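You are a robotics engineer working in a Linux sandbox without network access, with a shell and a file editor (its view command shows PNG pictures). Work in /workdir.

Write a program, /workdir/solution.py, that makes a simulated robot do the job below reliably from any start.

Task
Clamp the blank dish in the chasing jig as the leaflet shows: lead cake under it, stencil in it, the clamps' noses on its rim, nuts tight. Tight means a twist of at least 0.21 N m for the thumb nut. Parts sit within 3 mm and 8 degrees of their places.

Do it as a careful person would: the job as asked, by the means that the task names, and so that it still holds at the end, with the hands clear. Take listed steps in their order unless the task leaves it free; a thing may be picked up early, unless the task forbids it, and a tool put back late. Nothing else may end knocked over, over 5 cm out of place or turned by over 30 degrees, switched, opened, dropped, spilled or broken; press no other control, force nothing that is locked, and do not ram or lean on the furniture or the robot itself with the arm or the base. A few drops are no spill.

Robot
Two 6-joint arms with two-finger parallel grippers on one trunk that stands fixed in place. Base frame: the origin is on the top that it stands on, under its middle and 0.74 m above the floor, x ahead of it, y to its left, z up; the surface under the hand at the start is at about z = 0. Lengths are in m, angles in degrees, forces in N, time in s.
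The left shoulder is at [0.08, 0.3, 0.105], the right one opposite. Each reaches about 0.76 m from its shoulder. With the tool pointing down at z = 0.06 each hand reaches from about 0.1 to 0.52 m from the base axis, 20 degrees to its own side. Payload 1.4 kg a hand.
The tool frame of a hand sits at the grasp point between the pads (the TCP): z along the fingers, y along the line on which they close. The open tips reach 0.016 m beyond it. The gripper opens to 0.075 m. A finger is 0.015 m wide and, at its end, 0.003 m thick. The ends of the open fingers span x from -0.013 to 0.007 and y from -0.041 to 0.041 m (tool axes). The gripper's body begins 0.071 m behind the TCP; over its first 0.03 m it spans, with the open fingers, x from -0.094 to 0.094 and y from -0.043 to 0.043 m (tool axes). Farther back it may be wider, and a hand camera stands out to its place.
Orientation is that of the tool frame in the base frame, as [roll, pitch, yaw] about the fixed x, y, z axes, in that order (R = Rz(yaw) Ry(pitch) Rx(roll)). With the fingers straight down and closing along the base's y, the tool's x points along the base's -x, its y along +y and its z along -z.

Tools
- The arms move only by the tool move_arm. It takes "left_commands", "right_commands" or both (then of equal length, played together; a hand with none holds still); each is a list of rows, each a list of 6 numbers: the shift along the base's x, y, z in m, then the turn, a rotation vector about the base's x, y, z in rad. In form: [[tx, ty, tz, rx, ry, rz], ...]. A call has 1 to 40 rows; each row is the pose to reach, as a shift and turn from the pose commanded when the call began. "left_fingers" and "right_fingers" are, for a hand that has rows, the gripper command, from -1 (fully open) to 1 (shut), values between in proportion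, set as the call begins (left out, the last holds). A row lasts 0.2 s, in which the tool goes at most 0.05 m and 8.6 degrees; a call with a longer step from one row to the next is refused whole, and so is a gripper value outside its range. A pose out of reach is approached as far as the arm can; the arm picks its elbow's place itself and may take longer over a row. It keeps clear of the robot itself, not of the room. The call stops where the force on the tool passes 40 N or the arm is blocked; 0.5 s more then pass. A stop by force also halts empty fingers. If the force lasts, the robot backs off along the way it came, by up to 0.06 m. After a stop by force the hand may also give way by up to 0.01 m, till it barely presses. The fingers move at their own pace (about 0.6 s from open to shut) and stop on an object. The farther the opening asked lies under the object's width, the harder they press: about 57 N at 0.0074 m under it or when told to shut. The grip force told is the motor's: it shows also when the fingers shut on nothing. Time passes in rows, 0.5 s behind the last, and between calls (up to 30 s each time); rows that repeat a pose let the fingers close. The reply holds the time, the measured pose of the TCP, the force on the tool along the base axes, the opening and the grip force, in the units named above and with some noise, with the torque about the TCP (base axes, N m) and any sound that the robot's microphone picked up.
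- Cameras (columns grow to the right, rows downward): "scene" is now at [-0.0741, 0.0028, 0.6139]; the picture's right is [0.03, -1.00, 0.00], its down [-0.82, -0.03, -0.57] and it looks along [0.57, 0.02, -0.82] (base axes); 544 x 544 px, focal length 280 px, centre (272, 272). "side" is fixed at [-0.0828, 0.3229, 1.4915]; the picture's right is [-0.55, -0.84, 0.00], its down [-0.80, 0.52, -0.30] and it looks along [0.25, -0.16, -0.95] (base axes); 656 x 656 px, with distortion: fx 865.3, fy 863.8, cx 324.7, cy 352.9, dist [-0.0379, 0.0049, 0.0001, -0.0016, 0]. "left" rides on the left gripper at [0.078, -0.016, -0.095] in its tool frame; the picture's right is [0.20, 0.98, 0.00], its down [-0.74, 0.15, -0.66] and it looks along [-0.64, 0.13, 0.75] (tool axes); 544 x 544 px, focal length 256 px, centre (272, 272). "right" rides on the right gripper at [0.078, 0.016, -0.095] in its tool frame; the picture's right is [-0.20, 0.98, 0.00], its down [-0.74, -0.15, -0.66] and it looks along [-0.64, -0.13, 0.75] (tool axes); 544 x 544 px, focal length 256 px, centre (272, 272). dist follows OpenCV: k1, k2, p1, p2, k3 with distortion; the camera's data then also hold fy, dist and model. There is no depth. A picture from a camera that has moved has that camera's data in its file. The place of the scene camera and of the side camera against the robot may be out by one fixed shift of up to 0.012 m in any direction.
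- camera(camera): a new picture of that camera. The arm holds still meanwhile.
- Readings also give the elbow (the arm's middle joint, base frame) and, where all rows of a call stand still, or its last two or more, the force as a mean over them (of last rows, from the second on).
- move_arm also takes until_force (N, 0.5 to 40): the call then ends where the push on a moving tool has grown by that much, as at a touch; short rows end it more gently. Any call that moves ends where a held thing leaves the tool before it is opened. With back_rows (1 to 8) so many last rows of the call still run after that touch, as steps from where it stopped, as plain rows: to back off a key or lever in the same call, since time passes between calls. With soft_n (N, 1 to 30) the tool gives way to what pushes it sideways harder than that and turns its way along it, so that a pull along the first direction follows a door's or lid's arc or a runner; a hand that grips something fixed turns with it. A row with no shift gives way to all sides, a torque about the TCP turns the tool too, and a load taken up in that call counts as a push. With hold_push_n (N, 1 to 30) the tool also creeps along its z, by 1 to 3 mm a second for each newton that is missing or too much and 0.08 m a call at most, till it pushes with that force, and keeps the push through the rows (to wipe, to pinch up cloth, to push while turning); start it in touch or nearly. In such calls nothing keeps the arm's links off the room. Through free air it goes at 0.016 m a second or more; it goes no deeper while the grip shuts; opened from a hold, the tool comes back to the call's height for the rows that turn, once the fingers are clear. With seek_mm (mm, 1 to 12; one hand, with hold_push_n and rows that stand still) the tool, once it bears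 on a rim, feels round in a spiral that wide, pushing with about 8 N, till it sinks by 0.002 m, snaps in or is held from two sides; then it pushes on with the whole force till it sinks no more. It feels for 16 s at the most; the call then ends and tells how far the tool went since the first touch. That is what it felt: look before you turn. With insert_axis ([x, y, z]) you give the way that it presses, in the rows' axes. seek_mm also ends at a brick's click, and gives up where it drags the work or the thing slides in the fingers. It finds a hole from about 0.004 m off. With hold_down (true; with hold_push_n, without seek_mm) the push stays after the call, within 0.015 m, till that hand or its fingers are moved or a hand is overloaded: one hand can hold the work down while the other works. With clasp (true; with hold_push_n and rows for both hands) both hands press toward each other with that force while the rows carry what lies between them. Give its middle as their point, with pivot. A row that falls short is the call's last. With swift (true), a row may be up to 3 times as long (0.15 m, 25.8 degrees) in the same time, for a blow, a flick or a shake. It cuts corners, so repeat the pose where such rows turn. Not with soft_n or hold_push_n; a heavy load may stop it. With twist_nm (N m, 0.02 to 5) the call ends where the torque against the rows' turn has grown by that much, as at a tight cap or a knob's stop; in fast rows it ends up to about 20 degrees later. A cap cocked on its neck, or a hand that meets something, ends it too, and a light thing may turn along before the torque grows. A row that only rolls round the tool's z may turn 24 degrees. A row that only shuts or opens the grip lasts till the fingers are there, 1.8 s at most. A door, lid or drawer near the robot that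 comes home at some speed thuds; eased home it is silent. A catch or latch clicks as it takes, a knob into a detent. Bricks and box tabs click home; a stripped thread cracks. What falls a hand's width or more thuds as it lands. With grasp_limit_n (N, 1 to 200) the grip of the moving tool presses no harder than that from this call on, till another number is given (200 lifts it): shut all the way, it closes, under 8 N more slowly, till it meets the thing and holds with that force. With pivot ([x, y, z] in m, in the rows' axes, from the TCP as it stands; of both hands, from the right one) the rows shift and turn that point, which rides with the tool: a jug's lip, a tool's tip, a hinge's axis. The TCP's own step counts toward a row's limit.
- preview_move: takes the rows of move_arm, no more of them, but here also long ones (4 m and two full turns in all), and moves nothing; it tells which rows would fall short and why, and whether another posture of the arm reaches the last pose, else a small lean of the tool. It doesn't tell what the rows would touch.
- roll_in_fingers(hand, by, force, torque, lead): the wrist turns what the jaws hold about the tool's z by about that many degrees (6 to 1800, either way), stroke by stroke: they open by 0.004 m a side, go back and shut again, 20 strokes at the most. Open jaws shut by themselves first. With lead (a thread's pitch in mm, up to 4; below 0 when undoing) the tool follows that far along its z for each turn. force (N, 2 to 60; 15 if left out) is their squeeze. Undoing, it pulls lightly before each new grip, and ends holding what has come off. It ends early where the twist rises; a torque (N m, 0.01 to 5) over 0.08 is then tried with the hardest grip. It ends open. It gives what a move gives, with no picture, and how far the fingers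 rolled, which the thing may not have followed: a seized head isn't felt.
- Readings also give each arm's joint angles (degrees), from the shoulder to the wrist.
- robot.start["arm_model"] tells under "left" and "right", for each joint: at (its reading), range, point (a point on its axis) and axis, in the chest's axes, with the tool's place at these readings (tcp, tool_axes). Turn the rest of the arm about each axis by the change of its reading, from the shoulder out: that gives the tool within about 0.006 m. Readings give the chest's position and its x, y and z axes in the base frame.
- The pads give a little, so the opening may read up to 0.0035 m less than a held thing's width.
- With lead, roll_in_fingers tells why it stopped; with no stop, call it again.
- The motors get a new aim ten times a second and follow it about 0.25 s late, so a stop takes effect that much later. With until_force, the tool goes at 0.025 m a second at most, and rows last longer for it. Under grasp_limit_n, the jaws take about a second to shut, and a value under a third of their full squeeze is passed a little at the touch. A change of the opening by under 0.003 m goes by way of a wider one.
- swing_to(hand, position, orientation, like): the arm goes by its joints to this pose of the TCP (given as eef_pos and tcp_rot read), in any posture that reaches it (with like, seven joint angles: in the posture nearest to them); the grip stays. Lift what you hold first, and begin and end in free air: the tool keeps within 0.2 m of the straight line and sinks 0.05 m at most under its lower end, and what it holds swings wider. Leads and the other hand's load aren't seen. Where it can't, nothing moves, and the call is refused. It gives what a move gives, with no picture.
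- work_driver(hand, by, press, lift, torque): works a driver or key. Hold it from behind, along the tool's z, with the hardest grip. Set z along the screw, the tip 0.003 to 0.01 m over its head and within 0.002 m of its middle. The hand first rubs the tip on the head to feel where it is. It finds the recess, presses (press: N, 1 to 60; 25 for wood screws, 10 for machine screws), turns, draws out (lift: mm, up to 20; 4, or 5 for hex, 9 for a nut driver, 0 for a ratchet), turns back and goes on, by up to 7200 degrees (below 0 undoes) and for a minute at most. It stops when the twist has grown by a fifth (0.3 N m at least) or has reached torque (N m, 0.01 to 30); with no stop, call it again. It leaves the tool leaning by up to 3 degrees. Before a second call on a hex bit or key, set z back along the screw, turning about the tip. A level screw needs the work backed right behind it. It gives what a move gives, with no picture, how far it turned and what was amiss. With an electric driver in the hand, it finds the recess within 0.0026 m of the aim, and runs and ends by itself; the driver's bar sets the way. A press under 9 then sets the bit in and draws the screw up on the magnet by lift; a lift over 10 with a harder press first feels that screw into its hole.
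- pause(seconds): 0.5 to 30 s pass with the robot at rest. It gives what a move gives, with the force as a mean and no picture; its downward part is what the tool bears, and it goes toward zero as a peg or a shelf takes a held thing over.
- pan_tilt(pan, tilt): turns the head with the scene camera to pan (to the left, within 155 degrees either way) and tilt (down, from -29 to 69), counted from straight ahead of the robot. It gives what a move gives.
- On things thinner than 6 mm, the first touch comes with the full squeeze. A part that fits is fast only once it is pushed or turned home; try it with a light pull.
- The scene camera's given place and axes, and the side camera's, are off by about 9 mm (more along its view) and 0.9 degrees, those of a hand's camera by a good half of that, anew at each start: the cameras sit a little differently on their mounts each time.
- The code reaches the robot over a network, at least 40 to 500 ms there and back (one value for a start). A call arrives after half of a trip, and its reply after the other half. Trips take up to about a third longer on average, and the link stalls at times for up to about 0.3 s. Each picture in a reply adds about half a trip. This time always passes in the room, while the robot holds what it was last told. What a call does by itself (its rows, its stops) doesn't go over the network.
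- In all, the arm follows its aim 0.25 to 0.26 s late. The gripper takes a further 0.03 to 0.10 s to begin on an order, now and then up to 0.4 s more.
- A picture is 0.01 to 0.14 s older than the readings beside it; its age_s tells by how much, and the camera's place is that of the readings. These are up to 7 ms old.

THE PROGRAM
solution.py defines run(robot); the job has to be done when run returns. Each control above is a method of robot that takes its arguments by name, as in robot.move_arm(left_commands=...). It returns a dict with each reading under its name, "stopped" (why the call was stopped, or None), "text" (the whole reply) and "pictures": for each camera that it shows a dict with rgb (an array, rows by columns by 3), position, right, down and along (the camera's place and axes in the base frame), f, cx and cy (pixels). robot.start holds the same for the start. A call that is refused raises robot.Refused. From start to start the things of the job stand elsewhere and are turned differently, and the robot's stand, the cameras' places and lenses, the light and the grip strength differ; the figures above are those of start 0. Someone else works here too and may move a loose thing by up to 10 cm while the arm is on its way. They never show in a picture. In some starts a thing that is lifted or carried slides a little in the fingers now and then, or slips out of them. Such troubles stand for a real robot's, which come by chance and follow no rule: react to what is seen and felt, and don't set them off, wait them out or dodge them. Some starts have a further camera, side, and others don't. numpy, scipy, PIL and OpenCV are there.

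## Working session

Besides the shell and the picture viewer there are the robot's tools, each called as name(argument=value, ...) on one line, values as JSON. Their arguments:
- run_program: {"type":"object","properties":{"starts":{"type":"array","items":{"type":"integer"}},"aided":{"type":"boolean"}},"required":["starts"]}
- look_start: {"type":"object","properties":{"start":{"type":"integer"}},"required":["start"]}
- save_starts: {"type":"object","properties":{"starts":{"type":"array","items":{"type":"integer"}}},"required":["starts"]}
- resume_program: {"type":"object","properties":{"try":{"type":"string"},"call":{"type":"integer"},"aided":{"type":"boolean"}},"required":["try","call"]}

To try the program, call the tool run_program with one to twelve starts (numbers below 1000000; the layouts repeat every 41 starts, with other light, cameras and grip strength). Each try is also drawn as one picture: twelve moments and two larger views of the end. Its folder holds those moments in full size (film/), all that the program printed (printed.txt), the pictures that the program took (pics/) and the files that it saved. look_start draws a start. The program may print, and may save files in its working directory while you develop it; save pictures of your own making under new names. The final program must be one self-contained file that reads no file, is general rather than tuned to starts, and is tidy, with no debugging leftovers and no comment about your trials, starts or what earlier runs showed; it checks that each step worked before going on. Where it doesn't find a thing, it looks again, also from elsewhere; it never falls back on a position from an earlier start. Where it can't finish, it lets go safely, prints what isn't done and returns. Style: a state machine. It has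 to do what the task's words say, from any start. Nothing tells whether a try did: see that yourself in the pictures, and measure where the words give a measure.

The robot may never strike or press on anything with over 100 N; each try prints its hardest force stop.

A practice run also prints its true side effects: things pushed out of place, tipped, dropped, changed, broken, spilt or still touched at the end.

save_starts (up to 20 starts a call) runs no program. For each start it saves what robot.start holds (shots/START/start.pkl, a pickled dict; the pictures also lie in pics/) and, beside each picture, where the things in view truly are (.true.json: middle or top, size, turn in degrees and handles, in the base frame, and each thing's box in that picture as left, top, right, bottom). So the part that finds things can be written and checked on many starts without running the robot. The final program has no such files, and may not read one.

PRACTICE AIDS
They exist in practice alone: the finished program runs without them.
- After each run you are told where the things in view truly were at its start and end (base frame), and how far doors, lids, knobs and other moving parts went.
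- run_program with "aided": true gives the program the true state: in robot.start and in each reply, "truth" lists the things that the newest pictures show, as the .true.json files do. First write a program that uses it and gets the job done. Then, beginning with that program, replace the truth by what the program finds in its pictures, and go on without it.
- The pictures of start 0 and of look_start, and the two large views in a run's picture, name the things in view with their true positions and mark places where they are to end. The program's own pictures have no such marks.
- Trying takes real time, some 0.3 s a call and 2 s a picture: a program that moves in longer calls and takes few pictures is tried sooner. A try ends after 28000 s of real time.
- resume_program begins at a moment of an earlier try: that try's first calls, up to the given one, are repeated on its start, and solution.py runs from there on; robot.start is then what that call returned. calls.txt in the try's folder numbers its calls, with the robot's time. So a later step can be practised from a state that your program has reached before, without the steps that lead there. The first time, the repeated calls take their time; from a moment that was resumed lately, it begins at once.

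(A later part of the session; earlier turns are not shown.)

```bash
cd /workdir && cat src/c_vision.py src/d_arm.py
```

```text
# ---------------------------------------------------------------- pictures

Fit = namedtuple('Fit', 'pose quality count weight')
NO_FIT = Fit(np.eye(4), 0.0, 0, np.zeros((6, 6)))
FACINGS = 8


class View:
    """A picture with the pose of its camera, and what is known to stand in front of things."""

    def __init__(self, picture, pose=None):
        self.rgb = np.asarray(picture['rgb'])
        self.image = cv2.GaussianBlur(self.rgb.astype(np.float32), (0, 0), 0.6)
        self.focal = picture['f']
        self.centre = np.array([picture['cx'], picture['cy']]) - 0.5
        self.pose = camera_pose(picture) if pose is None else pose
        self.blocked = np.zeros(self.rgb.shape[:2], bool)
        self.screens, self.fingers = [], []
        self.responses = {}

    def pixels(self, points):
        """Projects points given in the camera's frame."""
        return points[..., :2] / np.maximum(points[..., 2:], 1e-3) * self.focal + self.centre

    def project(self, points):
        return self.pixels(apply(inv(self.pose), points))

    def clear(self, pixels):
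        size = np.array(self.blocked.shape[::-1])
        column, row = np.moveaxis(np.clip(np.round(pixels), 0, size - 1).astype(int), -1, 0)
        return ((pixels > 3) & (pixels < size - 4)).all(-1) & ~self.blocked[row, column]

    def without(self, bodies):
        """This view with the pictures of convex bodies, given by their corners, left out."""
        view, mask = copy.copy(self), self.blocked.astype(np.uint8)
        for corners in bodies + self.fingers:
            points = apply(inv(self.pose), corners)
            if np.any(points[:, 2] > 10 * MM):
                points[:, 2] = np.maximum(points[:, 2], 10 * MM)
                outline = cv2.convexHull(np.clip(self.pixels(points), -9000, 9000).astype(np.int32))
                cv2.fillConvexPoly(mask, outline, 1)
                cv2.polylines(mask, [outline], True, 1, 3)
        view.blocked, view.responses = mask > 0, {}
        return view

    def edges(self, shape, pose):
        """The edge samples that should show: their points, pixels and normals in the picture."""
        local = inv(self.pose) @ pose
        rows = shape.seen_from(inv(local)[:3, 3])
        rows = rows[self.clear(self.pixels(apply(local, rows[:, :3])))]
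        rows = rows[~hidden(apply(pose, rows[:, :3]), self.pose[:3, 3], self.screens, 1.0 * MM)]
        pixels = self.pixels(apply(local, rows[:, :3]))
        along = unit(self.pixels(apply(local, rows[:, :3] + 1e-4 * rows[:, 3:6])) - pixels)
        return rows[:, :3], pixels, along[:, ::-1] * [1, -1]

    def sample(self, pixels, image=None):
        pixels = pixels.astype(np.float32)
        return cv2.remap(self.image if image is None else image, pixels[..., 0], pixels[..., 1],
                         cv2.INTER_CUBIC, borderMode=cv2.BORDER_REPLICATE)

    def nearest_edges(self, pixels, normals, reach):
        """Distance along each normal to the likeliest edge, and that edge's contrast."""
        steps = np.arange(-reach - 1, reach + 1.01, 0.5)
        lines = pixels[:, None] + steps[None, :, None] * normals[:, None]
        along = (normals[:, ::-1] * [1, -1])[:, None]
        profile = sum(self.sample(lines + offset * along) for offset in (-1.5, 0, 1.5)) / 3
        slope, steps = np.linalg.norm(profile[:, 2:] - profile[:, :-2], axis=2), steps[1:-1]
        inner = slope[:, 1:-1]
        score = ((inner >= slope[:, :-2]) & (inner > slope[:, 2:])) * np.sqrt(inner)
        score *= np.exp(-0.5 * (steps[1:-1] / (0.8 * reach)) ** 2)
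        best, found = score.argmax(1) + 1, score.max(1) > 0
        before, peak, after = (slope[np.arange(len(pixels)), best + k] for k in (-1, 0, 1))
        distance = steps[best] + 0.25 * (before - after) / np.minimum(before - 2 * peak + after, -1e-6)
        return distance * found, peak * found

    def fit(self, shape, pose, spread, reaches=(6, 4, 3, 2, 2), prior=None):
        """Moves a shape until its edges lie on those of the picture.

        spread says how far it may be from the prior pose, along and about its own axes.
        """
        prior, stiffness = pose if prior is None else prior, np.diag(1 / np.array(spread) ** 2)
        for reach in reaches:
            points, pixels, normals = self.edges(shape, pose)
            if len(points) < 10:
                return NO_FIT._replace(pose=pose)
            distance, contrast = self.nearest_edges(pixels, normals, reach)
            goal, trust = (pixels * normals).sum(1) + distance, np.clip(contrast / 16, 0, 1)
            for _ in range(4):
                local = inv(self.pose) @ pose
                seen = apply(local, points)
                error = goal - (self.pixels(seen) * normals).sum(1)
                rate = np.c_[normals, -(normals * seen[:, :2]).sum(1) / seen[:, 2]]
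                rate = rate * self.focal / seen[:, 2:] @ local[:3, :3]
                rate = np.c_[rate, np.cross(points, rate)]
                share = trust / (1 + (error / (0.25 * reach)) ** 2)
                weight = rate.T @ (rate * share[:, None])
                pull = rate.T @ (share * error) - stiffness @ untwist(inv(prior) @ pose)
                pose = pose @ twist(np.linalg.solve(weight + stiffness, pull))
        return Fit(pose, float((trust * (np.abs(error) < 0.8)).mean()), len(points), weight)

    def response(self, slack):
        """For each facing, how much an edge of that facing lies within slack of each pixel."""
        if slack not in self.responses:
            maps = edge_maps(self.image) * ~self.blocked
            disc = cv2.getStructuringElement(cv2.MORPH_ELLIPSE, (2 * slack + 1,) * 2)
            self.responses[slack] = np.array([cv2.blur(cv2.dilate(m, disc), (3, 3)) for m in maps])
        return self.responses[slack]

    def search(self, shape, poses, span, spread, slack=1, keep=4):
        """Slides the shape up to span pixels around each of the poses and fits the best matches."""
        maps = np.pad(self.response(slack), ((0, 0), (span, span), (span, span)))
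        stride, found = max(slack, 1), []
        for pose in poses:
            points, pixels, normals = self.edges(shape, pose)
            if len(points) < 10:
                continue
            thin = slice(None, None, len(points) // 200 + 1)
            score = np.mean([maps[k, v:v + 2 * span + 1:stride, u:u + 2 * span + 1:stride] for (u, v), k
                             in zip(np.round(pixels[thin]).astype(int), facing_of(normals[thin]))], axis=0)
            for row, column in zip(*np.nonzero(score == ndimage.maximum_filter(score, 7))):
                found.append((score[row, column], pose, points.mean(0), np.array([column, row]) * stride - span))
        fits = []
        for _, pose, middle, slide in sorted(found, key=lambda f: -f[0])[:keep]:
            start = self.slid(pose, middle, slide, spread)
            fits.append(self.fit(shape, start, spread, (3 * slack + 2, 2 * slack + 2, 3, 2, 2), prior=pose))
        return max(fits, key=lambda f: f.quality, default=NO_FIT._replace(pose=poses[0]))

    def slid(self, pose, point, slide, spread):
        """The likeliest pose in which the given point of a body shows so many pixels away."""
        goal, variance = self.project(apply(pose, point)) + slide, np.array(spread) ** 2
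        for _ in range(3):
            here = self.project(apply(pose, point))
            rate = np.array([self.project(apply(pose @ twist(step), point)) - here
                             for step in 1e-5 * np.eye(6)]).T / 1e-5
            pose = pose @ twist(variance * (rate.T @ np.linalg.solve(rate * variance @ rate.T + 0.1 * np.eye(2),
                                                                     goal - here)))
        return pose


def camera_pose(picture):
    axes = np.array([picture['right'], picture['down'], picture['along']], float).T
    return frame(picture['position'], Rotation.from_matrix(axes).as_matrix())


def facing_of(normals):
    return np.round(np.arctan2(normals[:, 1], normals[:, 0]) / np.pi * FACINGS).astype(int) % FACINGS


def edge_maps(image, contrast=8.0):
    """Edge strength from 0 to 1, for each direction in which an edge may face."""
    dx, dy = (cv2.Sobel(image, cv2.CV_32F, *order) / 8 for order in ((1, 0), (0, 1)))
    xx, yy, xy = (dx * dx).sum(2), (dy * dy).sum(2), (dx * dy).sum(2)
    strength, facing = np.sqrt(xx + yy), 0.5 * np.arctan2(2 * xy, xx - yy)
    strength = strength ** 2 / (strength ** 2 + contrast ** 2)
    return np.array([strength * np.cos(facing - k * np.pi / FACINGS) ** 8 for k in range(FACINGS)], np.float32)


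# ---------------------------------------------------------------- arms

SIDES = {'left': 1.0, 'right': -1.0}
SHOULDER, UPPER_ARM, FOREARM, WRIST = 0.02, 0.264, np.hypot(0.06, 0.245), 0.074
BEND = np.arctan2(0.06, 0.245)
TOOL = np.array([0.044, 0.0, 0.1663])
LOWEST = np.array([-148, -88, 17, -88, -88, -118]) * DEG
HIGHEST = np.array([148, 118, 175, 88, 88, 118]) * DEG
MOUNTS = {'left': twist([0.0779, -0.0162, -0.095, -0.5998, -0.48814, 1.30365]),
          'right': twist([0.0779, 0.0162, -0.095, -0.51513, -0.63265, 1.68977])}
STIFFNESS = np.array([80.0, 80.0, 80.0, 10.0, 10.0, 10.0])
FRICTION = np.array([0.4, 1.0, 0.85, 0.75, 0.65, 0.6]) * DEG
LEVERS = np.array([0.4, 0.4, 0.35, 0.25, 0.18, 0.1])
FULL_OPENING = 75 * MM
GRIPPER_ROW = 385


def base_of(name):
    return np.array([0.06, 0.3 * SIDES[name], 0.105])


def link_frames(name, q):
    """Frames at the shoulder, the elbow, the forearm's end, the wrist and the TCP."""
    swing = frame(base_of(name), rz(q[..., 0]))
    shoulder = swing @ frame((SHOULDER, 0, 0), ry(q[..., 1]))
    elbow = shoulder @ frame((0, 0, UPPER_ARM), ry(q[..., 2]))
    forearm = elbow @ frame((-0.06, 0, 0.245), ry(q[..., 3]))
    wrist = forearm @ frame((0, 0, WRIST), rx(q[..., 4]) @ rz(q[..., 5]))
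    return shoulder, elbow, forearm, wrist, wrist @ frame(TOOL)


def forward(name, q):
    return link_frames(name, q)[-1]


def inverse(name, pose):
    """The joints for a pose or an array of poses; NaN where it is out of reach."""
    x, y, z = np.moveaxis(apply(pose, -TOOL) - base_of(name), -1, 0)
    swing = np.arctan2(y, x)
    axes = rz(-swing) @ pose[..., :3, :3]
    pitch = np.arctan2(axes[..., 0, 2], axes[..., 2, 2]) % (2 * np.pi)
    out, up = np.hypot(x, y) - SHOULDER - WRIST * np.sin(pitch), z - WRIST * np.cos(pitch)
    cosine = (out * out + up * up - UPPER_ARM ** 2 - FOREARM ** 2) / (2 * UPPER_ARM * FOREARM)
    elbow = np.arccos(np.where(np.abs(cosine) <= 1, cosine, np.nan))
    shoulder = np.arctan2(out, up) - np.arctan2(FOREARM * np.sin(elbow), UPPER_ARM + FOREARM * cosine)
    return np.stack([swing, shoulder, elbow + BEND, pitch - shoulder - elbow - BEND,
                     np.arcsin(np.clip(-axes[..., 1, 2], -1, 1)), np.arctan2(axes[..., 1, 0], axes[..., 1, 1])], -1)


def usable(q, margin=3 * DEG):
    """Whether joints are within their ranges, with the wrist clear of the base's axis."""
    out = SHOULDER + UPPER_ARM * np.sin(q[..., 1]) + FOREARM * np.sin(q[..., 1] + q[..., 2] - BEND) \
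        + WRIST * np.sin(q[..., 1:4].sum(-1))
    return np.all((q > LOWEST + margin) & (q < HIGHEST - margin), -1) & (out > 50 * MM)


def balls_along(a, b, radius, count):
    return np.c_[np.linspace(a, b, count), np.broadcast_to(radius, count)] * MM


@lru_cache(None)
def hand_balls(name, opening_mm):
    """Balls (x, y, z, radius) that fill the fingers, the gripper's body and the camera."""
    side, balls = SIDES[name], []
    for z in (13, 8, 2, -5, -13, -23, -34, -47, -60):
        front, back, inner, outer = (np.interp(-z, -FINGER[:, 0], column) for column in FINGER.T[1:])
        radius, count = (outer - inner) / 2, 3 + int((front - back) / 15)
        for y in np.array([1, -1]) * (opening_mm / 2 + inner + radius):
            balls.append(balls_along((front - radius, y, z), (back + radius, y, z), radius, count))
    for y in (-22, 22):
        balls.append(balls_along((-72, y, -88), (-16, y, -88), 24, 3))
    balls.append(balls_along((-44, 0, -112), (-44, 0, -140), 42, 2))
    balls.append(balls_along((10, -8 * side, -118), (62, -14 * side, -108), 14, 3))
    balls.append(balls_along((82, -17 * side, -100), (82, -17 * side, -100), 19, 1))
    return np.vstack(balls)


LINK_BALLS = (balls_along((0, 0, 160), (0, 0, 264), np.array([38, 42, 45, 50]), 4),
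              balls_along((-60, 0, 20), (-60, 0, 245), np.array([48, 44, 38, 38, 38, 42]), 6),
              balls_along((0, 0, 74), (-55, 0, 74), 40, 2))


def arm_balls(name, q, hand):
    """Centres and radii of the balls that fill an arm, the hand's first."""
    shoulder, elbow, forearm, _, tool = link_frames(name, q)
    groups = list(zip((tool, shoulder, elbow, forearm), (hand, *LINK_BALLS)))
    return (np.concatenate([apply(pose, balls[:, :3]) for pose, balls in groups], -2),
            np.concatenate([balls[:, 3] for _, balls in groups]))


class Link:
    """Passes calls to the robot and keeps the newest readings."""

    def __init__(self, robot):
        self.robot = robot
        self.readings = robot.start
        self.log = [('start', {}, robot.start, None)]  #DEV

    def call(self, control, **arguments):
        try:
            reply = getattr(self.robot, control)(**arguments)
        except self.robot.Refused as refusal:
            raise Trouble(f'{control} was refused: {refusal}') from None
        if 'left_eef_pos' in reply:
            self.readings = reply
        self.log.append((control, arguments, {k: v for k, v in reply.items() if k != 'pictures'}, {k: {a: b for a, b in v.items() if a != 'rgb'} for k, v in reply.get('pictures', {}).items()}))  #DEV
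        return reply

    def picture(self, camera):
        return self.call('camera', camera=camera)['pictures'][camera]

    def scene(self, pan, tilt):
        self.call('pan_tilt', pan=float(np.clip(pan / DEG, -150, 150)), tilt=float(np.clip(tilt / DEG, 0, 68)))
        view = View(self.picture('scene'))
        view.index = len(self.log) - 1  #DEV
        VIEWS.append(dict(index=view.index, name='scene', pose=view.pose, t=self.readings['t']))  #DEV
        return view


class Arm:
    """One arm with its hand camera.

    Joints are counted as the motors read them. Poses are true ones: the readings with the
    joints' offsets and the base's shift, both measured with the camera. Commands lead the
    wanted joints by the lag that friction causes, which is learnt on the way.
    """

    def __init__(self, link, name):
        self.link, self.name = link, name
        self.errors = np.zeros(9)
        self.mount = MOUNTS[name]
        self.band, self.bias, self.load = FRICTION.copy(), np.zeros(6), None
        self.home = self.aim = self.joints
        self.aim_known = True
        self.mount_quality = 0.0
        picture = link.readings.get('pictures', {}).get(name) or link.picture(name)
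        self.picture_shift = picture['position'] - (self.reading @ self.mount)[:3, 3]
        self.measure_mount(picture)

    @property
    def reading(self):
        readings = self.link.readings
        axes = Rotation.from_euler('xyz', readings[self.name + '_tcp_rot'], degrees=True).as_matrix()
        return frame(readings[self.name + '_eef_pos'], axes)

    @property
    def joints(self):
        return inverse(self.name, self.reading)

    @property
    def width(self):
        return max(self.link.readings[self.name + '_gripper_width'], 0.0)

    @property
    def pose(self):
        return self.pose_at(self.joints)

    def pose_at(self, q, errors=None):
        errors = self.errors if errors is None else errors
        return shifted(forward(self.name, q + errors[:6]), errors[6:])

    def joints_for(self, pose):
        return inverse(self.name, shifted(pose, -self.errors[6:])) - self.errors[:6]

    def need(self, pose):
        q = self.joints_for(pose)
        if not usable(q, 0.3 * DEG):
            raise Trouble(f'the {self.name} arm does not reach {np.round(pose[:3, 3], 3)}')
        return q

    def send(self, aims, opening=None, stride=35 * MM, turn=8 * DEG, rest=2, **options):
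        """Takes the command through the given joints."""
        path = [self.aim]
        for aim in aims:
            start, aim = path[-1], np.clip(aim, LOWEST, HIGHEST)
            for count in itertools.count(1):
                steps = [start + (aim - start) * k / count for k in range(count + 1)]
                poses = [forward(self.name, q) for q in steps]
                moves = np.array([untwist(inv(a) @ b) for a, b in zip(poses, poses[1:])])
                if np.linalg.norm(moves[:, :3], axis=1).max() <= stride \
                        and np.linalg.norm(moves[:, 3:], axis=1).max() <= turn:
                    break
            path += steps[1:]
        path = path[1:] + [path[-1]] * rest
        if opening is not None:
            options[self.name + '_fingers'] = float(np.clip(1 - 2 * opening / FULL_OPENING, -1, 1))
        for first in range(0, len(path), 40):
            chunk, origin = path[first:first + 40], forward(self.name, self.aim)
            rows = [[*map(float, pose[:3, 3] - origin[:3, 3]), *map(float, turn_of(pose[:3, :3] @ origin[:3, :3].T))]
                    for pose in (forward(self.name, q) for q in chunk)]
            reply = self.link.call('move_arm', **{self.name + '_commands': rows}, **options)
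            self.aim = chunk[-1]
            if reply['stopped'] or 'out of reach' in reply['text']:
                self.forget_aim()
                raise Trouble(f"the {self.name} arm stopped: {reply['stopped'] or 'out of reach'}")

    def sag(self, q):
        """How far the command has to lead the joints for the hand to stay there without friction."""
        if self.load is None:
            return self.bias
        weight, centre = self.load
        heights = [apply(self.pose_at(q + step), centre)[2] for step in 1e-5 * np.eye(7, 6)]
        return self.bias + weight * (np.array(heights[:6]) - heights[6]) / 1e-5 / STIFFNESS

    def forget_aim(self):
        self.aim, self.aim_known = self.joints + self.sag(self.joints), False

    def recover_aim(self):
        """In free air, sets the command to a known pose again after a stop has changed it."""
        if not self.aim_known:
            aim = np.clip(self.joints + self.sag(self.joints), LOWEST + DEG, HIGHEST - DEG)
            pose = forward(self.name, aim)
            self.link.call('swing_to', hand=self.name, position=pose[:3, 3].tolist(),
                           orientation=Rotation.from_matrix(pose[:3, :3]).as_euler('xyz', degrees=True).tolist(),
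                           like=list(self.link.readings[self.name + '_joint angles']))
            self.aim, self.aim_known = aim, True

    def follow(self, goals, free=True, least=0.15 * DEG, extra=0.0, **options):
        """Takes the joints through the goals, each led by its friction in the way it turns."""
        here = start = self.joints
        sense, aims = np.zeros(6), []
        for goal in goals:
            moving = np.abs(goal - here) > least
            way = np.sign(goal - here) * moving
            if np.any(way != sense):
                aims.append(here + self.sag(here) + way * self.band)
            start, here, sense = here, np.where(moving, goal, here), way
            aims.append(here + self.sag(here) + sense * (self.band + extra))
        self.send(aims, **options)
        if free:
            reached = self.joints
            surplus = self.aim - reached - self.sag(reached) - sense * self.band
            surplus = np.clip(surplus, -0.6 * DEG, 0.6 * DEG) * ((reached - start) * sense > 0.1 * DEG)
            self.bias = self.bias + 0.45 * surplus
            self.band = np.clip(self.band + 0.25 * sense * surplus, 0.4 * FRICTION, 2.2 * FRICTION)

    def glide(self, pose, stride=15 * MM, **options):
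        """Goes to the pose in a straight line."""
        start = self.pose
        count = int(np.linalg.norm(pose[:3, 3] - start[:3, 3]) / (20 * MM)) + 1
        goals = [self.need(between(start, pose, k / count)) for k in range(1, count + 1)]
        self.follow(goals, stride=stride, **options)

    def settle(self, pose, point=(0, 0, 0), within=0.6 * MM, upright=2.5 * MM, rounds=14, free=True):
        """Brings a point that rides with the tool exactly over its place, at last by the wrist alone."""
        goal, place, extra = self.need(pose), apply(pose, point), np.zeros(6)
        for attempt in range(rounds):
            here = self.joints
            miss = place - apply(self.pose, point)
            turn = turn_of(pose[:3, :3] @ self.pose[:3, :3].T)
            step = np.where(np.abs(goal - here) > np.array([0.35, 0.5, 0.4, 9, 9, 9]) * DEG, goal - here, 0)
            if abs(miss[2]) > upright:
                step[1:3] = (goal - here)[1:3]
            print('      settle', attempt, np.round(miss * 1e3, 1), np.round(turn / DEG, 1), np.round((goal - here) / DEG, 2)) if VERBOSE > 1 else None  #DEV
            if attempt > rounds // 2:
                step[:] = 0
            if not step.any() and np.linalg.norm(miss[:2]) < within and abs(turn[2]) < 1.0 * DEG:
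                break
            step[3:] = self.wrist_step(here + step, pose, point)
            step *= np.abs(step) > np.array([0.1, 0.1, 0.1, 0.07, 0.1, 0.5]) * DEG
            self.follow([here + step], free, least=1e-6, extra=extra, stride=5 * MM, rest=1)
            extra = (extra + 0.15 * DEG) * (step != 0) * (np.abs(self.joints - here) < 0.07 * DEG)
        print('    settled', attempt, np.round((place - apply(self.pose, point)) * 1e3, 1), np.round(turn / DEG, 1)) if VERBOSE > 0 else None  #DEV
        return np.linalg.norm((place - apply(self.pose, point))[:2]) < 2 * within

    def dipped(self, q, depth):
        """The joints with the hand lowered by the shoulder alone, which leaves the others' friction at rest."""
        radius = np.linalg.norm((self.pose_at(q)[:3, 3] - base_of(self.name))[:2]) - SHOULDER
        return q + np.eye(6)[1] * depth / radius

    def wrist_step(self, q, pose, point):
        """The turn of the wrist's joints that brings the point over its place and keeps the heading."""
        def miss(joints):
            now = self.pose_at(joints)
            return np.r_[(apply(pose, point) - apply(now, point))[:2], 0.03 * turn_of(pose[:3, :3] @ now[:3, :3].T)]

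        rates = np.array([miss(q) - miss(q + step) for step in 1e-5 * np.eye(6)[3:]]).T / 1e-5
        return np.linalg.lstsq(rates, miss(q), rcond=None)[0]

    def set_fingers(self, opening, **options):
        self.send([], opening, rest=4, **options)

    def look(self):
        """A picture of the hand camera, with the gripper masked out."""
        picture = self.link.picture(self.name)
        q = inverse(self.name, shifted(camera_pose(picture), -self.picture_shift) @ inv(MOUNTS[self.name]))
        if self.mount_quality < 0.85 and self.width > 0.9 * FULL_OPENING:
            self.measure_mount(picture)
        view = View(picture, self.pose_at(q) @ self.mount)
        view.joints, view.tool = q, self.pose_at(q)
        view.blocked[GRIPPER_ROW:] = True
        view.screens = fingers_shape(self.width).moved(view.tool).solids
        view.fingers = [apply(view.tool, np.vstack(pair)) for side in (1, -1)
                        for pair in itertools.pairwise(finger_sections(self.width, side))]
        view.index = len(self.link.log) - 1  #DEV
        VIEWS.append(dict(index=view.index, name=self.name, joints=q, pose=view.pose, mount=self.mount, width=self.width, errors=self.errors.copy(), t=self.link.readings['t']))  #DEV
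        return view

    def measure_mount(self, picture):
        """Finds how the camera sits on the hand from how it sees the fingers."""
        view = View(picture, np.eye(4))
        view.blocked[GRIPPER_ROW:] = True
        shape, nominal = fingers_shape(self.width), inv(MOUNTS[self.name])
        spread = (5 * MM,) * 3 + (0.25 * DEG,) * 3
        for x, y in itertools.product((-4 * MM, 0, 4 * MM), repeat=2):
            fit = view.fit(shape, nominal @ frame((x, y, 0)), spread, (10, 6, 4, 3, 2, 2), nominal)
            if fit.quality > self.mount_quality:
                self.mount, self.mount_quality = inv(fit.pose), fit.quality
```

```bash
cd /workdir && cat src/e_calib.py src/f_space.py src/g_find.py src/h_plan.py src/i_world.py
```

```text
# ---------------------------------------------------------------- calibration

class Calibration:
    """Solves for the jig's pose and the arms' errors from views of the jig."""

    ERROR_SPREAD = np.r_[np.array([2, 0.8, 0.8, 3.5, 3.5, 2]) * DEG, 20 * MM, 20 * MM, 6 * MM]

    def __init__(self, arms, jig):
        self.arms, self.sightings = arms, []
        self.guess = np.array([jig[0, 3], jig[1, 3], yaw_of(jig)])
        self.place = self.guess.copy()

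    @property
    def jig(self):
        return flat(*self.place)

    def add(self, arm, view, fit):
        floor = np.diag(np.array([0.4 * MM] * 3 + [0.15 * DEG] * 3) ** 2)
        covariance = np.linalg.inv(fit.weight + 1e-3 * np.eye(6)) + floor
        self.sightings.append((arm, view.joints, inv(view.pose) @ fit.pose,
                               np.linalg.cholesky(np.linalg.inv(covariance)).T))
        start = np.concatenate([self.place] + [a.errors for a in self.arms])
        solution = least_squares(self.misfit, start, loss='soft_l1', f_scale=2.0, x_scale='jac', max_nfev=12).x
        self.place = solution[:3]
        for a, errors in zip(self.arms, solution[3:].reshape(-1, 9)):
            a.errors = errors

    def misfit(self, x):
        jig, errors = flat(*x[:3]), dict(zip(self.arms, x[3:].reshape(-1, 9)))
        terms = [(x[:3] - self.guess) / [15 * MM, 15 * MM, 3 * DEG]]
        for arm in self.arms:
            slip = (arm.pose_at(arm.home, errors[arm]) - forward(arm.name, arm.home))[:3, 3]
            terms += [errors[arm] / self.ERROR_SPREAD, slip / (5 * MM)]
        for arm, q, seen, weight in self.sightings:
            terms.append(weight @ untwist(inv(arm.pose_at(q, errors[arm]) @ arm.mount @ seen) @ jig))
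        return np.concatenate(terms)


# ---------------------------------------------------------------- obstacles

Block = namedtuple('Block', 'pose half ring radius')


def slab(pose, xs, ys, zs):
    """A box between the given limits in mm."""
    low, high = np.array([xs, ys, zs]).T * MM
    return Block(pose @ frame((low + high) / 2), (high - low) / 2, 0.0, 0.0)


def drum(pose, radius, zs, ring=0):
    """An upright cylinder; with ring, a tube of that radius whose wall is twice radius thick."""
    return slab(pose, (0, 0), (0, 0), zs)._replace(ring=ring * MM, radius=radius * MM)


def outline_of(block):
    corners = np.array(list(itertools.product((-1, 1), repeat=3))) * block.half
    circle = rz(np.arange(0, 360, 30) * DEG)[:, :, 0] * (block.ring + block.radius)
    return apply(block.pose, (corners[:, None] + circle).reshape(-1, 3))


def gaps(blocks, points):
    """The distance from each point to the nearest of the blocks."""
    into = np.array([inv(block.pose)[:3] for block in blocks], np.float32)
    sizes = np.array([[*block.half, block.ring, block.radius] for block in blocks], np.float32)
    local = points.astype(np.float32) @ into[:, :, :3].reshape(-1, 3).T + into[:, :, 3].ravel()
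    beyond = np.abs(local.reshape(*points.shape[:-1], -1, 3)) - sizes[:, :3]
    side = np.sqrt(np.maximum(beyond[..., 0], 0) ** 2 + np.maximum(beyond[..., 1], 0) ** 2)
    side, height = np.abs(side - sizes[:, 3]) - sizes[:, 4], beyond[..., 2]
    return np.where((side > 0) & (height > 0), np.sqrt(side ** 2 + height ** 2), np.maximum(side, height)).min(-1)


def stand_blocks():
    mast = frame((0, 0, 0), ry(-5.5 * DEG))
    blocks = [drum(np.eye(4), 60, (0, 34)), drum(np.eye(4), 48, (34, 85)), drum(mast, 28, (85, 520)),
              drum(mast, 110, (520, 700))]
    for name in SIDES:
        base = flat(*base_of(name)[:2])
        blocks += [slab(base, (-37, 37), (-101, 101), (0, 20)), drum(base, 42, (0, 70)), drum(base, 56, (70, 145))]
    return blocks


def jig_blocks(jig):
    blocks = [drum(jig, 122, (0, 16)), slab(jig, (-12, 12), (-141, 141), (0, 10))]
    for turn in (0, 120, 240):
        post = jig @ flat(0, 0, turn * DEG)
        blocks += [slab(post, (79, 116), (-17, 17), (0, 51)), slab(post, (102, 116.5), (-17, 17), (51, 63)),
                   drum(post @ flat(STUD_CIRCLE, 0), 3, (51, 86))]
    return blocks


def leaflet_blocks(leaflet):
    board = leaflet @ frame((-96.5 * MM, 0, 0), ry(29 * DEG))
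    return [slab(board, (-8, 25), (-222, 222), (0, 312)), slab(leaflet, (-20, 105), (-222, 222), (0, 130))]


def part_blocks(kind, pose):
    return {'cake': [drum(pose, 28, (0, 14))],
            'dish': [drum(pose, 3, (0, 31), ring=67), drum(pose, 64, (0, 8))],
            'stencil': [drum(pose, 60.5, (0, 2)), drum(pose, 11, (0, 36))],
            'clamp': [slab(pose, (-26, 25), (-10, 10), (0, 12))],
            'nut': [drum(pose, 14, (0, 15))]}[kind]


def arm_blocks(name, q):
    shoulder, elbow, forearm, _, tool = link_frames(name, q)
    return [drum(shoulder, 38, (-30, 220)), drum(elbow @ frame(axes=rx(90 * DEG)), 50, (-48, 48)),
            slab(elbow, (-100, -22), (-45, 45), (-30, 285)), slab(forearm, (-92, 38), (-38, 38), (0, 112)),
            drum(tool @ frame((-44 * MM, 0, 0)), 42, (-180, -100)), slab(tool, (-96, 8), (-62, 62), (-105, -45)),
            slab(tool, (-60, 8), (-52, 52), (-45, 16)), slab(tool, (8, 100), (-34, 34), (-130, -80))]


STAND, HEAD = stand_blocks(), 3


class Space:
    """Tells how far an arm, and what it carries, stays from the obstacles and from the table."""

    def __init__(self, arm, blocks, opening, carried=()):
        self.arm, self.blocks = arm, blocks
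        self.hand = np.vstack([np.reshape(carried, (-1, 4)), hand_balls(arm.name, round(opening / MM))])

    def clearance(self, joints):
        """The gaps to the nearest block or the own upper arm, and to the table, for each row of joints."""
        if not len(joints):
            return np.zeros((2, 0))
        name, q = self.arm.name, joints + self.arm.errors[:6]
        centres, radii = arm_balls(name, q, self.hand)
        shoulder = link_frames(name, q)[0]
        hand = (centres[:, :len(self.hand)] - shoulder[:, None, :3, 3]) @ shoulder[:, :3, :3]
        hand[..., 2] -= np.clip(hand[..., 2], 0, UPPER_ARM)
        own = (np.linalg.norm(hand, axis=2) - self.hand[:, 3]).min(1) - 36 * MM
        centres += self.arm.errors[6:]
        return np.array([np.minimum((gaps(self.blocks, centres) - radii).min(1), own), (centres[..., 2] - radii).min(1)])

    def room(self, joints):
        """The clearance in transit, where the table may bear parts that were not seen."""
        gap, height = self.clearance(joints)
        return np.minimum(gap, height - 32 * MM)

    def route(self, goal, margin=20 * MM):
        """The shortest way from the arm's joints to the goal, straight or over random waypoints."""
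        ends = np.array([self.arm.joints, goal])
        end_places, end_room = self.arm.pose_at(ends)[:, :3, 3], self.room(ends)

        def passable(a, b):
            steps = np.linspace(a, b, int(np.abs(b - a) @ LEVERS / (15 * MM)) + 2)
            away = np.linalg.norm(self.arm.pose_at(steps)[:, None, :3, 3] - end_places, axis=2)
            return np.all(self.room(steps) >= np.minimum(margin, (end_room - 2 * MM + 0.15 * away).min(1)))

        if passable(*ends):
            return [goal]
        for count in (60, 200, 400):
            nodes = ends[0] + np.clip(RANDOM.uniform(-0.3, 1.3, (count, 1)), 0, 1) * (ends[1] - ends[0])
            nodes += RANDOM.uniform([-30, -55, -25, -35, -20, -40], [30, 0, 40, 15, 20, 40], (count, 6)) \
                * RANDOM.uniform(0.15, 1, (count, 1)) * DEG
            nodes = nodes[usable(nodes)]
            nodes = np.vstack([ends, nodes[self.room(nodes) >= min(margin, end_room.min() + 5 * MM)]])
            lengths, checked = np.linalg.norm((nodes[:, None] - nodes) * LEVERS, axis=2) + 10 * MM, set()
            lengths[0, 1] = lengths[1, 0] = np.inf
            for _ in range(count):
                total, before = dijkstra(lengths, indices=1, return_predecessors=True)
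                if np.isinf(total[0]):
                    break
                path = [0]
                while path[-1] != 1:
                    path.append(before[path[-1]])
                for i, j in set(zip(path, path[1:])) - checked:
                    if not passable(nodes[i], nodes[j]):
                        lengths[i, j] = lengths[j, i] = np.inf
                        break
                    checked.add((i, j))
                else:
                    return list(nodes[path[1:]])
        if margin > 10 * MM:
            return self.route(goal, 10 * MM)
        raise Trouble(f'the {self.arm.name} arm finds no free way')


# ---------------------------------------------------------------- finding things

GRID = 2.5 * MM
GRID_X, GRID_Y = np.arange(-0.35, 0.9, GRID), np.arange(-0.95, 0.95, GRID)
RADII = {'cake': 28 * MM, 'dish': 70 * MM, 'stencil': 60 * MM, 'clamp': 26 * MM, 'nut': 14 * MM}
HEIGHTS = {'cake': 14 * MM, 'dish': 31 * MM, 'stencil': 36 * MM, 'clamp': 12 * MM, 'nut': 15 * MM}
Tones = namedtuple('Tones', 'blue red light known')


def overhead(view, blocks, height):
    """The picture laid on a level plane, as tones against those of the table around."""
    pixels = view.project(np.stack(np.broadcast_arrays(GRID_X[:, None], GRID_Y, height), -1))
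    known = view.without([outline_of(block) for block in blocks]).clear(pixels)
    red, green, blue = np.moveaxis(np.log(np.maximum(view.sample(pixels), 0) + 4), 2, 0)
    tones = []
    for tone in (blue - (red + green) / 2, red - green, (red + green + blue) / 3):
        tone = np.where(known, tone - np.median(tone[known] if known.any() else tone), 0)
        coarse = np.clip(tone[::4, ::4] * 100 + 128, 0, 255).astype(np.uint8)
        usual = cv2.resize(cv2.medianBlur(coarse, 41), tone.shape[::-1]) / 100 - 1.28
        tones.append(tone - usual)
    return Tones(*tones, known)


def ramp(value, low, high):
    return np.clip((value - low) / (high - low), 0, 1)


def disc_sum(image, radius):
    disc = cv2.getStructuringElement(cv2.MORPH_ELLIPSE, (2 * round(radius / GRID) + 1,) * 2).astype(np.float32)
    return cv2.filter2D(image.astype(np.float32), -1, disc, borderType=cv2.BORDER_CONSTANT), disc.sum()


def patches(like, known, radius, gap, least, most=8):
    """Places where a disc of that radius has the wanted colour and its surroundings have not."""
    (inner, area), (seen, _) = disc_sum(like * known, radius), disc_sum(known, radius)
    sums = [disc_sum(image, radius + gap + 12 * MM)[0] - disc_sum(image, radius + gap)[0]
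            for image in (like * known, known)]
    score = inner / np.maximum(seen, 0.6 * area) - sums[0] / np.maximum(sums[1], 1)
    peaks = (score == ndimage.maximum_filter(score, round(2 * radius / GRID))) & (score > least) & (sums[1] > 10)
    return [(GRID_X[i], GRID_Y[j]) for i, j in sorted(zip(*np.nonzero(peaks)), key=lambda p: -score[p])[:most]]


def find_jig(view, blocks, tilt):
    """The jig is a dark bluish disc; tilt says how far the camera may be off."""
    tones = overhead(view, blocks, PLATE_TOP)
    like = ramp(tones.blue, 0.25, 0.45) * (tones.light < -0.3)
    spread = (20 * MM, 20 * MM, 3 * MM + 0.1 * tilt, tilt, tilt, 6 * DEG)
    view = view.without([outline_of(block) for block in blocks])
    fits = [view.search(JIG, [flat(*place, turn * DEG) for turn in range(-80, 40, 6)], 12, spread, 1, 6)
            for place in patches(like, tones.known, PLATE_RADIUS, 0, 0.2, 2)]
    return max(fits, key=lambda fit: fit.quality, default=NO_FIT)


def find_leaflet(view, blocks, jig):
    """The leaflet stands behind the jig and faces it."""
    poses = [jig @ flat(x, y, turn * DEG) for x in (0.23, 0.29, 0.35) for y in (-0.12, -0.04, 0.04, 0.12)
             for turn in range(-24, 25, 4)]
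    view = view.without([outline_of(block) for block in blocks])
    return view.search(LEAFLET, poses, 18, (50 * MM, 50 * MM, 5 * MM, 0.7 * DEG, 0.7 * DEG, 6 * DEG), 1, 12)


def spread_of(kind, side, height, tilt, turn):
    return side, side, height, tilt, tilt, turn if kind == 'clamp' else 1e-4


def find_parts(view, blocks):
    """The parts that a picture shows on the table, as pairs of kind and fit."""
    tones = overhead(view, blocks, 10 * MM)
    brass = ramp(-tones.blue, 0.15, 0.45) * (tones.red < 0.55)
    steel = np.maximum(ramp(tones.blue, 0.04, 0.14), ramp(np.abs(tones.light), 0.15, 0.35) * (tones.blue > -0.1))
    cues = {'cake': (ramp(tones.blue, 0.1, 0.25), 28 * MM, 5 * MM, 0.4),
            'dish': (brass, 70 * MM, 15 * MM, 0.3),
            'stencil': (ramp(tones.red, 0.2, 0.5), 60 * MM, 10 * MM, 0.3),
            'clamp': (steel, 17 * MM, 13 * MM, 0.25),
            'nut': (brass, 14 * MM, 6 * MM, 0.3)}
    view, found = view.without([outline_of(block) for block in blocks]), []
    for kind, (like, radius, gap, least) in cues.items():
        for place in patches(like, tones.known, radius, gap, least):
            distance = np.linalg.norm(view.pose[:3, 3] - (*place, 0))
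            turns = range(0, 360, 15) if kind == 'clamp' else [0]
            span = int((8 * MM + 0.25 * radius) * view.focal / distance) + 2
            fit = view.search(SHAPES[kind], [flat(*place, turn * DEG) for turn in turns], span,
                              spread_of(kind, 15 * MM, 1 * MM, 0.5 * DEG, 15 * DEG))
            if fit.quality > 0.45 and np.linalg.norm(fit.pose[:2, 3] - place) < 8 * MM + 0.5 * radius:
                found.append((kind, fit))
    parts = []
    for kind, fit in sorted(found, key=lambda pair: -pair[1].quality * RADII[pair[0]] ** 0.5):
        if all(apart(fit.pose, other.pose) > 0.8 * max(RADII[kind], RADII[name]) for name, other in parts):
            parts.append((kind, fit))
    return parts


# ---------------------------------------------------------------- planning

Seat = namedtuple('Seat', 'kind pose')
Grip = namedtuple('Grip', 'tool width opening cost')
Plan = namedtuple('Plan', 'cost arm grip tool spot')
Stroke = namedtuple('Stroke', 'arm grip turns')

STUDS = [flat(0, 0, turn * DEG) @ flat(STUD_CIRCLE, 0, np.pi) for turn in (0, 120, 240)]
SEATS = [Seat(kind, frame(height * MM * UP)) for kind, height in (('cake', 16), ('dish', 25.5), ('stencil', 34))] \
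    + [Seat(kind, raised(stud, height * MM)) for kind, height in (('clamp', 56), ('nut', 76)) for stud in STUDS]
TURNS = frame(axes=rz(np.arange(0, 360, 15) * DEG))
PAD = np.array([-2.0, 0.0, 8.0]) * MM
HOVER = 55 * MM
RELAY_COST = 6.0
STROKE_STEP = 5 * DEG

# Where a part is gripped, in mm: y, height of the fingertips, heading, its width, the opening, extra cost.
GRIP_SITES = {'cake': [(0, 5.5, 0, 55, 73, 0)],
              'dish': [(y, 13, 0, 4.5, 28, 0) for y in (-67, 67)],
              'stencil': [(0, 20, 0, 20.5, 42, 0)],
              'clamp': [(0, 3, heading, 19.5, 35, 0) for heading in (0, 180)]
              + [(0, 3, heading, 50.5, 68, 3) for heading in (-90, 90)],
              'nut': [(0, 3.5, 0, 26.3, 43, 0)]}


def grip_at(site, lean):
    y, height, heading, width, opening, cost = site
    axes = downward(heading * DEG, lean * DEG)
    lowest = ((finger_sections(0, 1)[0] - PAD) @ axes[2]).min()
    tool = frame((0, y * MM, height * MM - lowest), axes) @ frame(-PAD)
    return Grip(tool, width * MM, opening * MM, cost + (lean / 20) ** 2)


GRIPS = {kind: [grip_at(site, lean) for site in sites for lean in (-40, -30, -20, -10, 0, 10, 20, 28, 35, 42, 48, 54)]
         for kind, sites in GRIP_SITES.items()}


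def alike(kind, pose):
    """The poses in which a part lies as it does at the given one."""
    return pose[..., None, :, :] @ (TURNS[:1] if kind == 'clamp' else TURNS)


def backed(tool, height):
    """The tool lifted off its work, and drawn back a little where it reaches far over the table."""
    along = tool[..., :3, 2] * [1, 1, 0]
    slanted = (np.linalg.norm(along, axis=-1) > 0.4) & (tool[..., 2, 3] < 45 * MM)
    return shifted(tool, height * (UP - 0.6 * along * slanted[..., None]))


def posture_cost(q):
    margins = np.maximum(np.minimum(q - LOWEST, HIGHEST - q), 1e-3)
    cost = ((4 * DEG / margins) ** 2).sum(-1) + (q[..., 4] / DEG / 50) ** 2 + (q[..., 5] / DEG / 130) ** 2
    return np.where(usable(q), cost + (12 * DEG / margins[..., 2]) ** 2, np.inf)


def holding_costs(arm, grips, poses, blocks=None):
    """What it costs to hold a part at each pose with each grip; without blocks, by reach alone."""
    costs = []
    for grip in grips:
        tools = poses @ grip.tool
        low, high = arm.joints_for(tools), arm.joints_for(backed(tools, HOVER))
        cost = (posture_cost(low) + posture_cost(high)) / 2 + grip.cost
        able = np.isfinite(cost)
        if blocks is not None and able.any():
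            space = Space(arm, blocks, grip.opening)
            gap, height = space.clearance(low[able])
            gap = np.minimum(gap, space.clearance(high[able])[0] - 3 * MM)
            cost[able] += np.where((gap > 1.5 * MM) & (height > 0.5 * MM), (7 * MM / np.maximum(gap, 1e-6)) ** 2, np.inf)
        costs.append(cost)
    return np.array(costs)


def relay_spots(world, part):
    """Free places on the bench around the jig."""
    local = np.array(list(itertools.product(np.arange(-0.28, 0.26, 0.035), np.arange(-0.47, 0.48, 0.035), [0.0])))
    places = apply(world.jig, local)
    return frame(places[gaps(world.blocks(but=part), places + 8 * MM * UP) > RADII[part.kind] + 25 * MM])


def plan_move(world, part, goal):
    """The cheapest way to take a part to its goal, straight or by putting it down and gripping anew."""
    kind, poses, picks, puts = part.kind, alike(part.kind, part.pose), {}, {}
    blocks = {arm: world.blocks(but=part, mover=arm) for arm in world.arms}
    for arm in world.arms:
        costs = holding_costs(arm, GRIPS[kind], poses, blocks[arm])
        finals = holding_costs(arm, GRIPS[kind], alike(kind, goal), blocks[arm]).min(1)
        for index, (grip, cost, final) in enumerate(zip(GRIPS[kind], costs, finals)):
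            tools = poses @ grip.tool
            cost = cost + 0.3 * np.linalg.norm(np.nan_to_num(arm.joints_for(backed(tools, HOVER))) - arm.joints, axis=1)
            if np.isfinite(cost.min()):
                picks[arm, index] = Plan(cost.min(), arm, grip, tools[cost.argmin()], None)
            if np.isfinite(final) and (kind != 'clamp' or grip.width < 30 * MM):
                puts[arm, index] = final
    plans = [picks[key]._replace(cost=picks[key].cost + puts[key]) for key in picks if key in puts]
    best = min(plans, key=lambda plan: plan.cost, default=Plan(np.inf, None, None, None, None))
    if not picks or not puts or best.cost < RELAY_COST + min(p.cost for p in picks.values()) + min(puts.values()):
        return best

    def relay_costs(spots, checked):
        """For each spot and turn, the cost of coming by it, and for each pick that of getting there."""
        turned = spots[:, None] @ TURNS
        stay = {(arm, index): holding_costs(arm, [GRIPS[kind][index]], turned, blocks[arm] if checked else None)[0]
                for arm, index in {**picks, **puts}}
        first = np.array([picks[key].cost + stay[key] for key in picks])
        second = np.min([puts[key] + stay[key] for key in puts], 0)
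        detour = sum(np.linalg.norm(spots[:, :2, 3] - end[:2, 3], axis=1) for end in (part.pose, goal))
        second = second if kind == 'clamp' else second.min(1, keepdims=True)
        return first.min(0) + second + RELAY_COST + 2 * detour[:, None], first

    spots = relay_spots(world, part)
    hopes = relay_costs(spots, False)[0].min(1)
    for tried, index in enumerate(np.argsort(hopes)):
        if hopes[index] + 0.2 * tried >= best.cost:
            break
        (totals,), first = relay_costs(spots[index:index + 1], True)
        turn = totals.argmin()
        if totals[turn] < best.cost:
            pick = list(picks.values())[first[:, 0, turn].argmin()]
            best = pick._replace(cost=totals[turn], spot=spots[index] @ TURNS[turn])
    return best


def nearest_spot(world, arm, part, grip):
    """A free spot close by on which the arm can put down what it holds."""
    spots = relay_spots(world, part)
    for spot in sorted(spots, key=partial(apart, arm.pose)):
        costs = holding_costs(arm, [grip], spot @ TURNS, world.blocks(part, arm))[0]
        if costs.min() < grip.cost + 4:
            return spot @ TURNS[costs.argmin()]
    raise Trouble(f'there is no place to put the {part.kind} down')


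def plan_stroke(world, nut, place):
    """The arm, the grip and the headings, in clockwise order, that turn a nut best."""
    turns, options = np.arange(2 * np.pi, -2 * np.pi, -STROKE_STEP), []
    poses = frame(place, rz(turns))
    for arm in world.arms:
        blocks = world.blocks(but=nut, mover=arm)
        for lean in range(-30, 36, 5):
            grip = grip_at((0, 0, 0, 26.3, 44, 0), lean)
            q = arm.joints_for(poses @ grip.tool)
            able = usable(q, 5 * DEG) & usable(arm.joints_for(raised(poses @ grip.tool, 28 * MM)), 1 * DEG) \
                & (q[:, 2] > 30 * DEG)
            able[able] = Space(arm, blocks, grip.opening).clearance(q[able])[0] > 4.5 * MM
            for (run,) in ndimage.find_objects(ndimage.label(able)[0]):
                spare = max(run.stop - run.start - 41, 0) // 2
                run = slice(run.start + spare, run.stop - spare)
                options.append((5 * (run.stop - run.start) - 2.5 * abs(lean), Stroke(arm, grip, turns[run])))
    options = [option for option in options if len(option[1].turns) > 6]
    if not options:
        raise Trouble('no arm can turn the nut')
    return max(options, key=lambda option: option[0])[1]


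def viewpoints(space, target, near, far, count=2500):
    """Free joints from which the hand's camera has the target in the open part of its picture."""
    arm, (x, y, _) = space.arm, target - base_of(space.arm.name)
    heading, lean, roll = RANDOM.uniform([-100, -30, -20], [100, 45, 20], (count, 3)).T * DEG
    axes = downward(np.arctan2(y, x) + heading, lean) @ rx(roll)
    sight = unit(RANDOM.uniform([-0.2, -0.5, 1], [0.2, -0.25, 1], (count, 3))) * RANDOM.uniform(near, far, (count, 1))
    q = arm.joints_for(frame(target - np.einsum('nij,nj->ni', axes, apply(arm.mount, sight)), axes))
    q = q[usable(q, 6 * DEG) & (q[:, 2] > 35 * DEG)][:300]
    return q[space.room(q) > 30 * MM]


# ---------------------------------------------------------------- what is known

TUCKED = np.array([0, -32, 106, 80, 0, 0]) * DEG


class Part:
    def __init__(self, kind, pose, distance):
        self.kind, self.pose, self.distance = kind, pose, distance
        self.seat, self.turned, self.tight, self.failures = None, 0.0, False, 0


class World:
    """The places of the jig, the leaflet and the parts, as last seen."""

    def __init__(self, arms):
        self.arms, self.parts = arms, []
        self.jig = self.leaflet = None
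        self.parking = {arm: np.r_[arm.joints[0], TUCKED[1:]] for arm in arms}

    def fixtures(self):
        blocks = list(STAND)
        if self.jig is not None:
            blocks += jig_blocks(self.jig) + [slab(self.jig, (425, 900), (-2000, 2000), (0, 2000))]
        return blocks + (leaflet_blocks(self.leaflet) if self.leaflet is not None else [])

    def blocks(self, but=None, mover=None):
        """The obstacles for an arm, with the other one parked."""
        blocks = self.fixtures()
        for part in self.parts:
            blocks += part_blocks(part.kind, part.pose) if part is not but else []
        for arm in self.arms:
            blocks += arm_blocks(arm.name, self.parking[arm]) if mover not in (None, arm) else []
        return blocks

    def in_the_way(self, looker=None):
        """What a camera may see apart from the table and the loose parts."""
        blocks = [block for block in self.fixtures() if block is not STAND[HEAD]]
        for arm in self.arms:
            blocks += arm_blocks(arm.name, arm.joints + arm.errors[:6]) if arm is not looker else []
        return blocks

    def loose(self, kind):
        return [part for part in self.parts if part.kind == kind and part.seat is None]

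    def seated(self, index):
        return next((part for part in self.parts if part.seat == index), None)

    def take_in(self, view, looker=None, keep=None):
        """Adds the parts that a picture shows, unless they were seen from nearer by."""
        for kind, fit in find_parts(view, self.in_the_way(looker)):
            distance = np.linalg.norm(view.pose[:3, 3] - fit.pose[:3, 3])
            same = [part for part in self.parts if apart(part.pose, fit.pose)
                    < max(RADII[kind], RADII[part.kind]) + 0.02 * max(distance, part.distance)]
            if all(part is not keep and part.seat is None and distance < part.distance for part in same):
                self.parts = [part for part in self.parts if part not in same] + [Part(kind, level(fit.pose), distance)]
```

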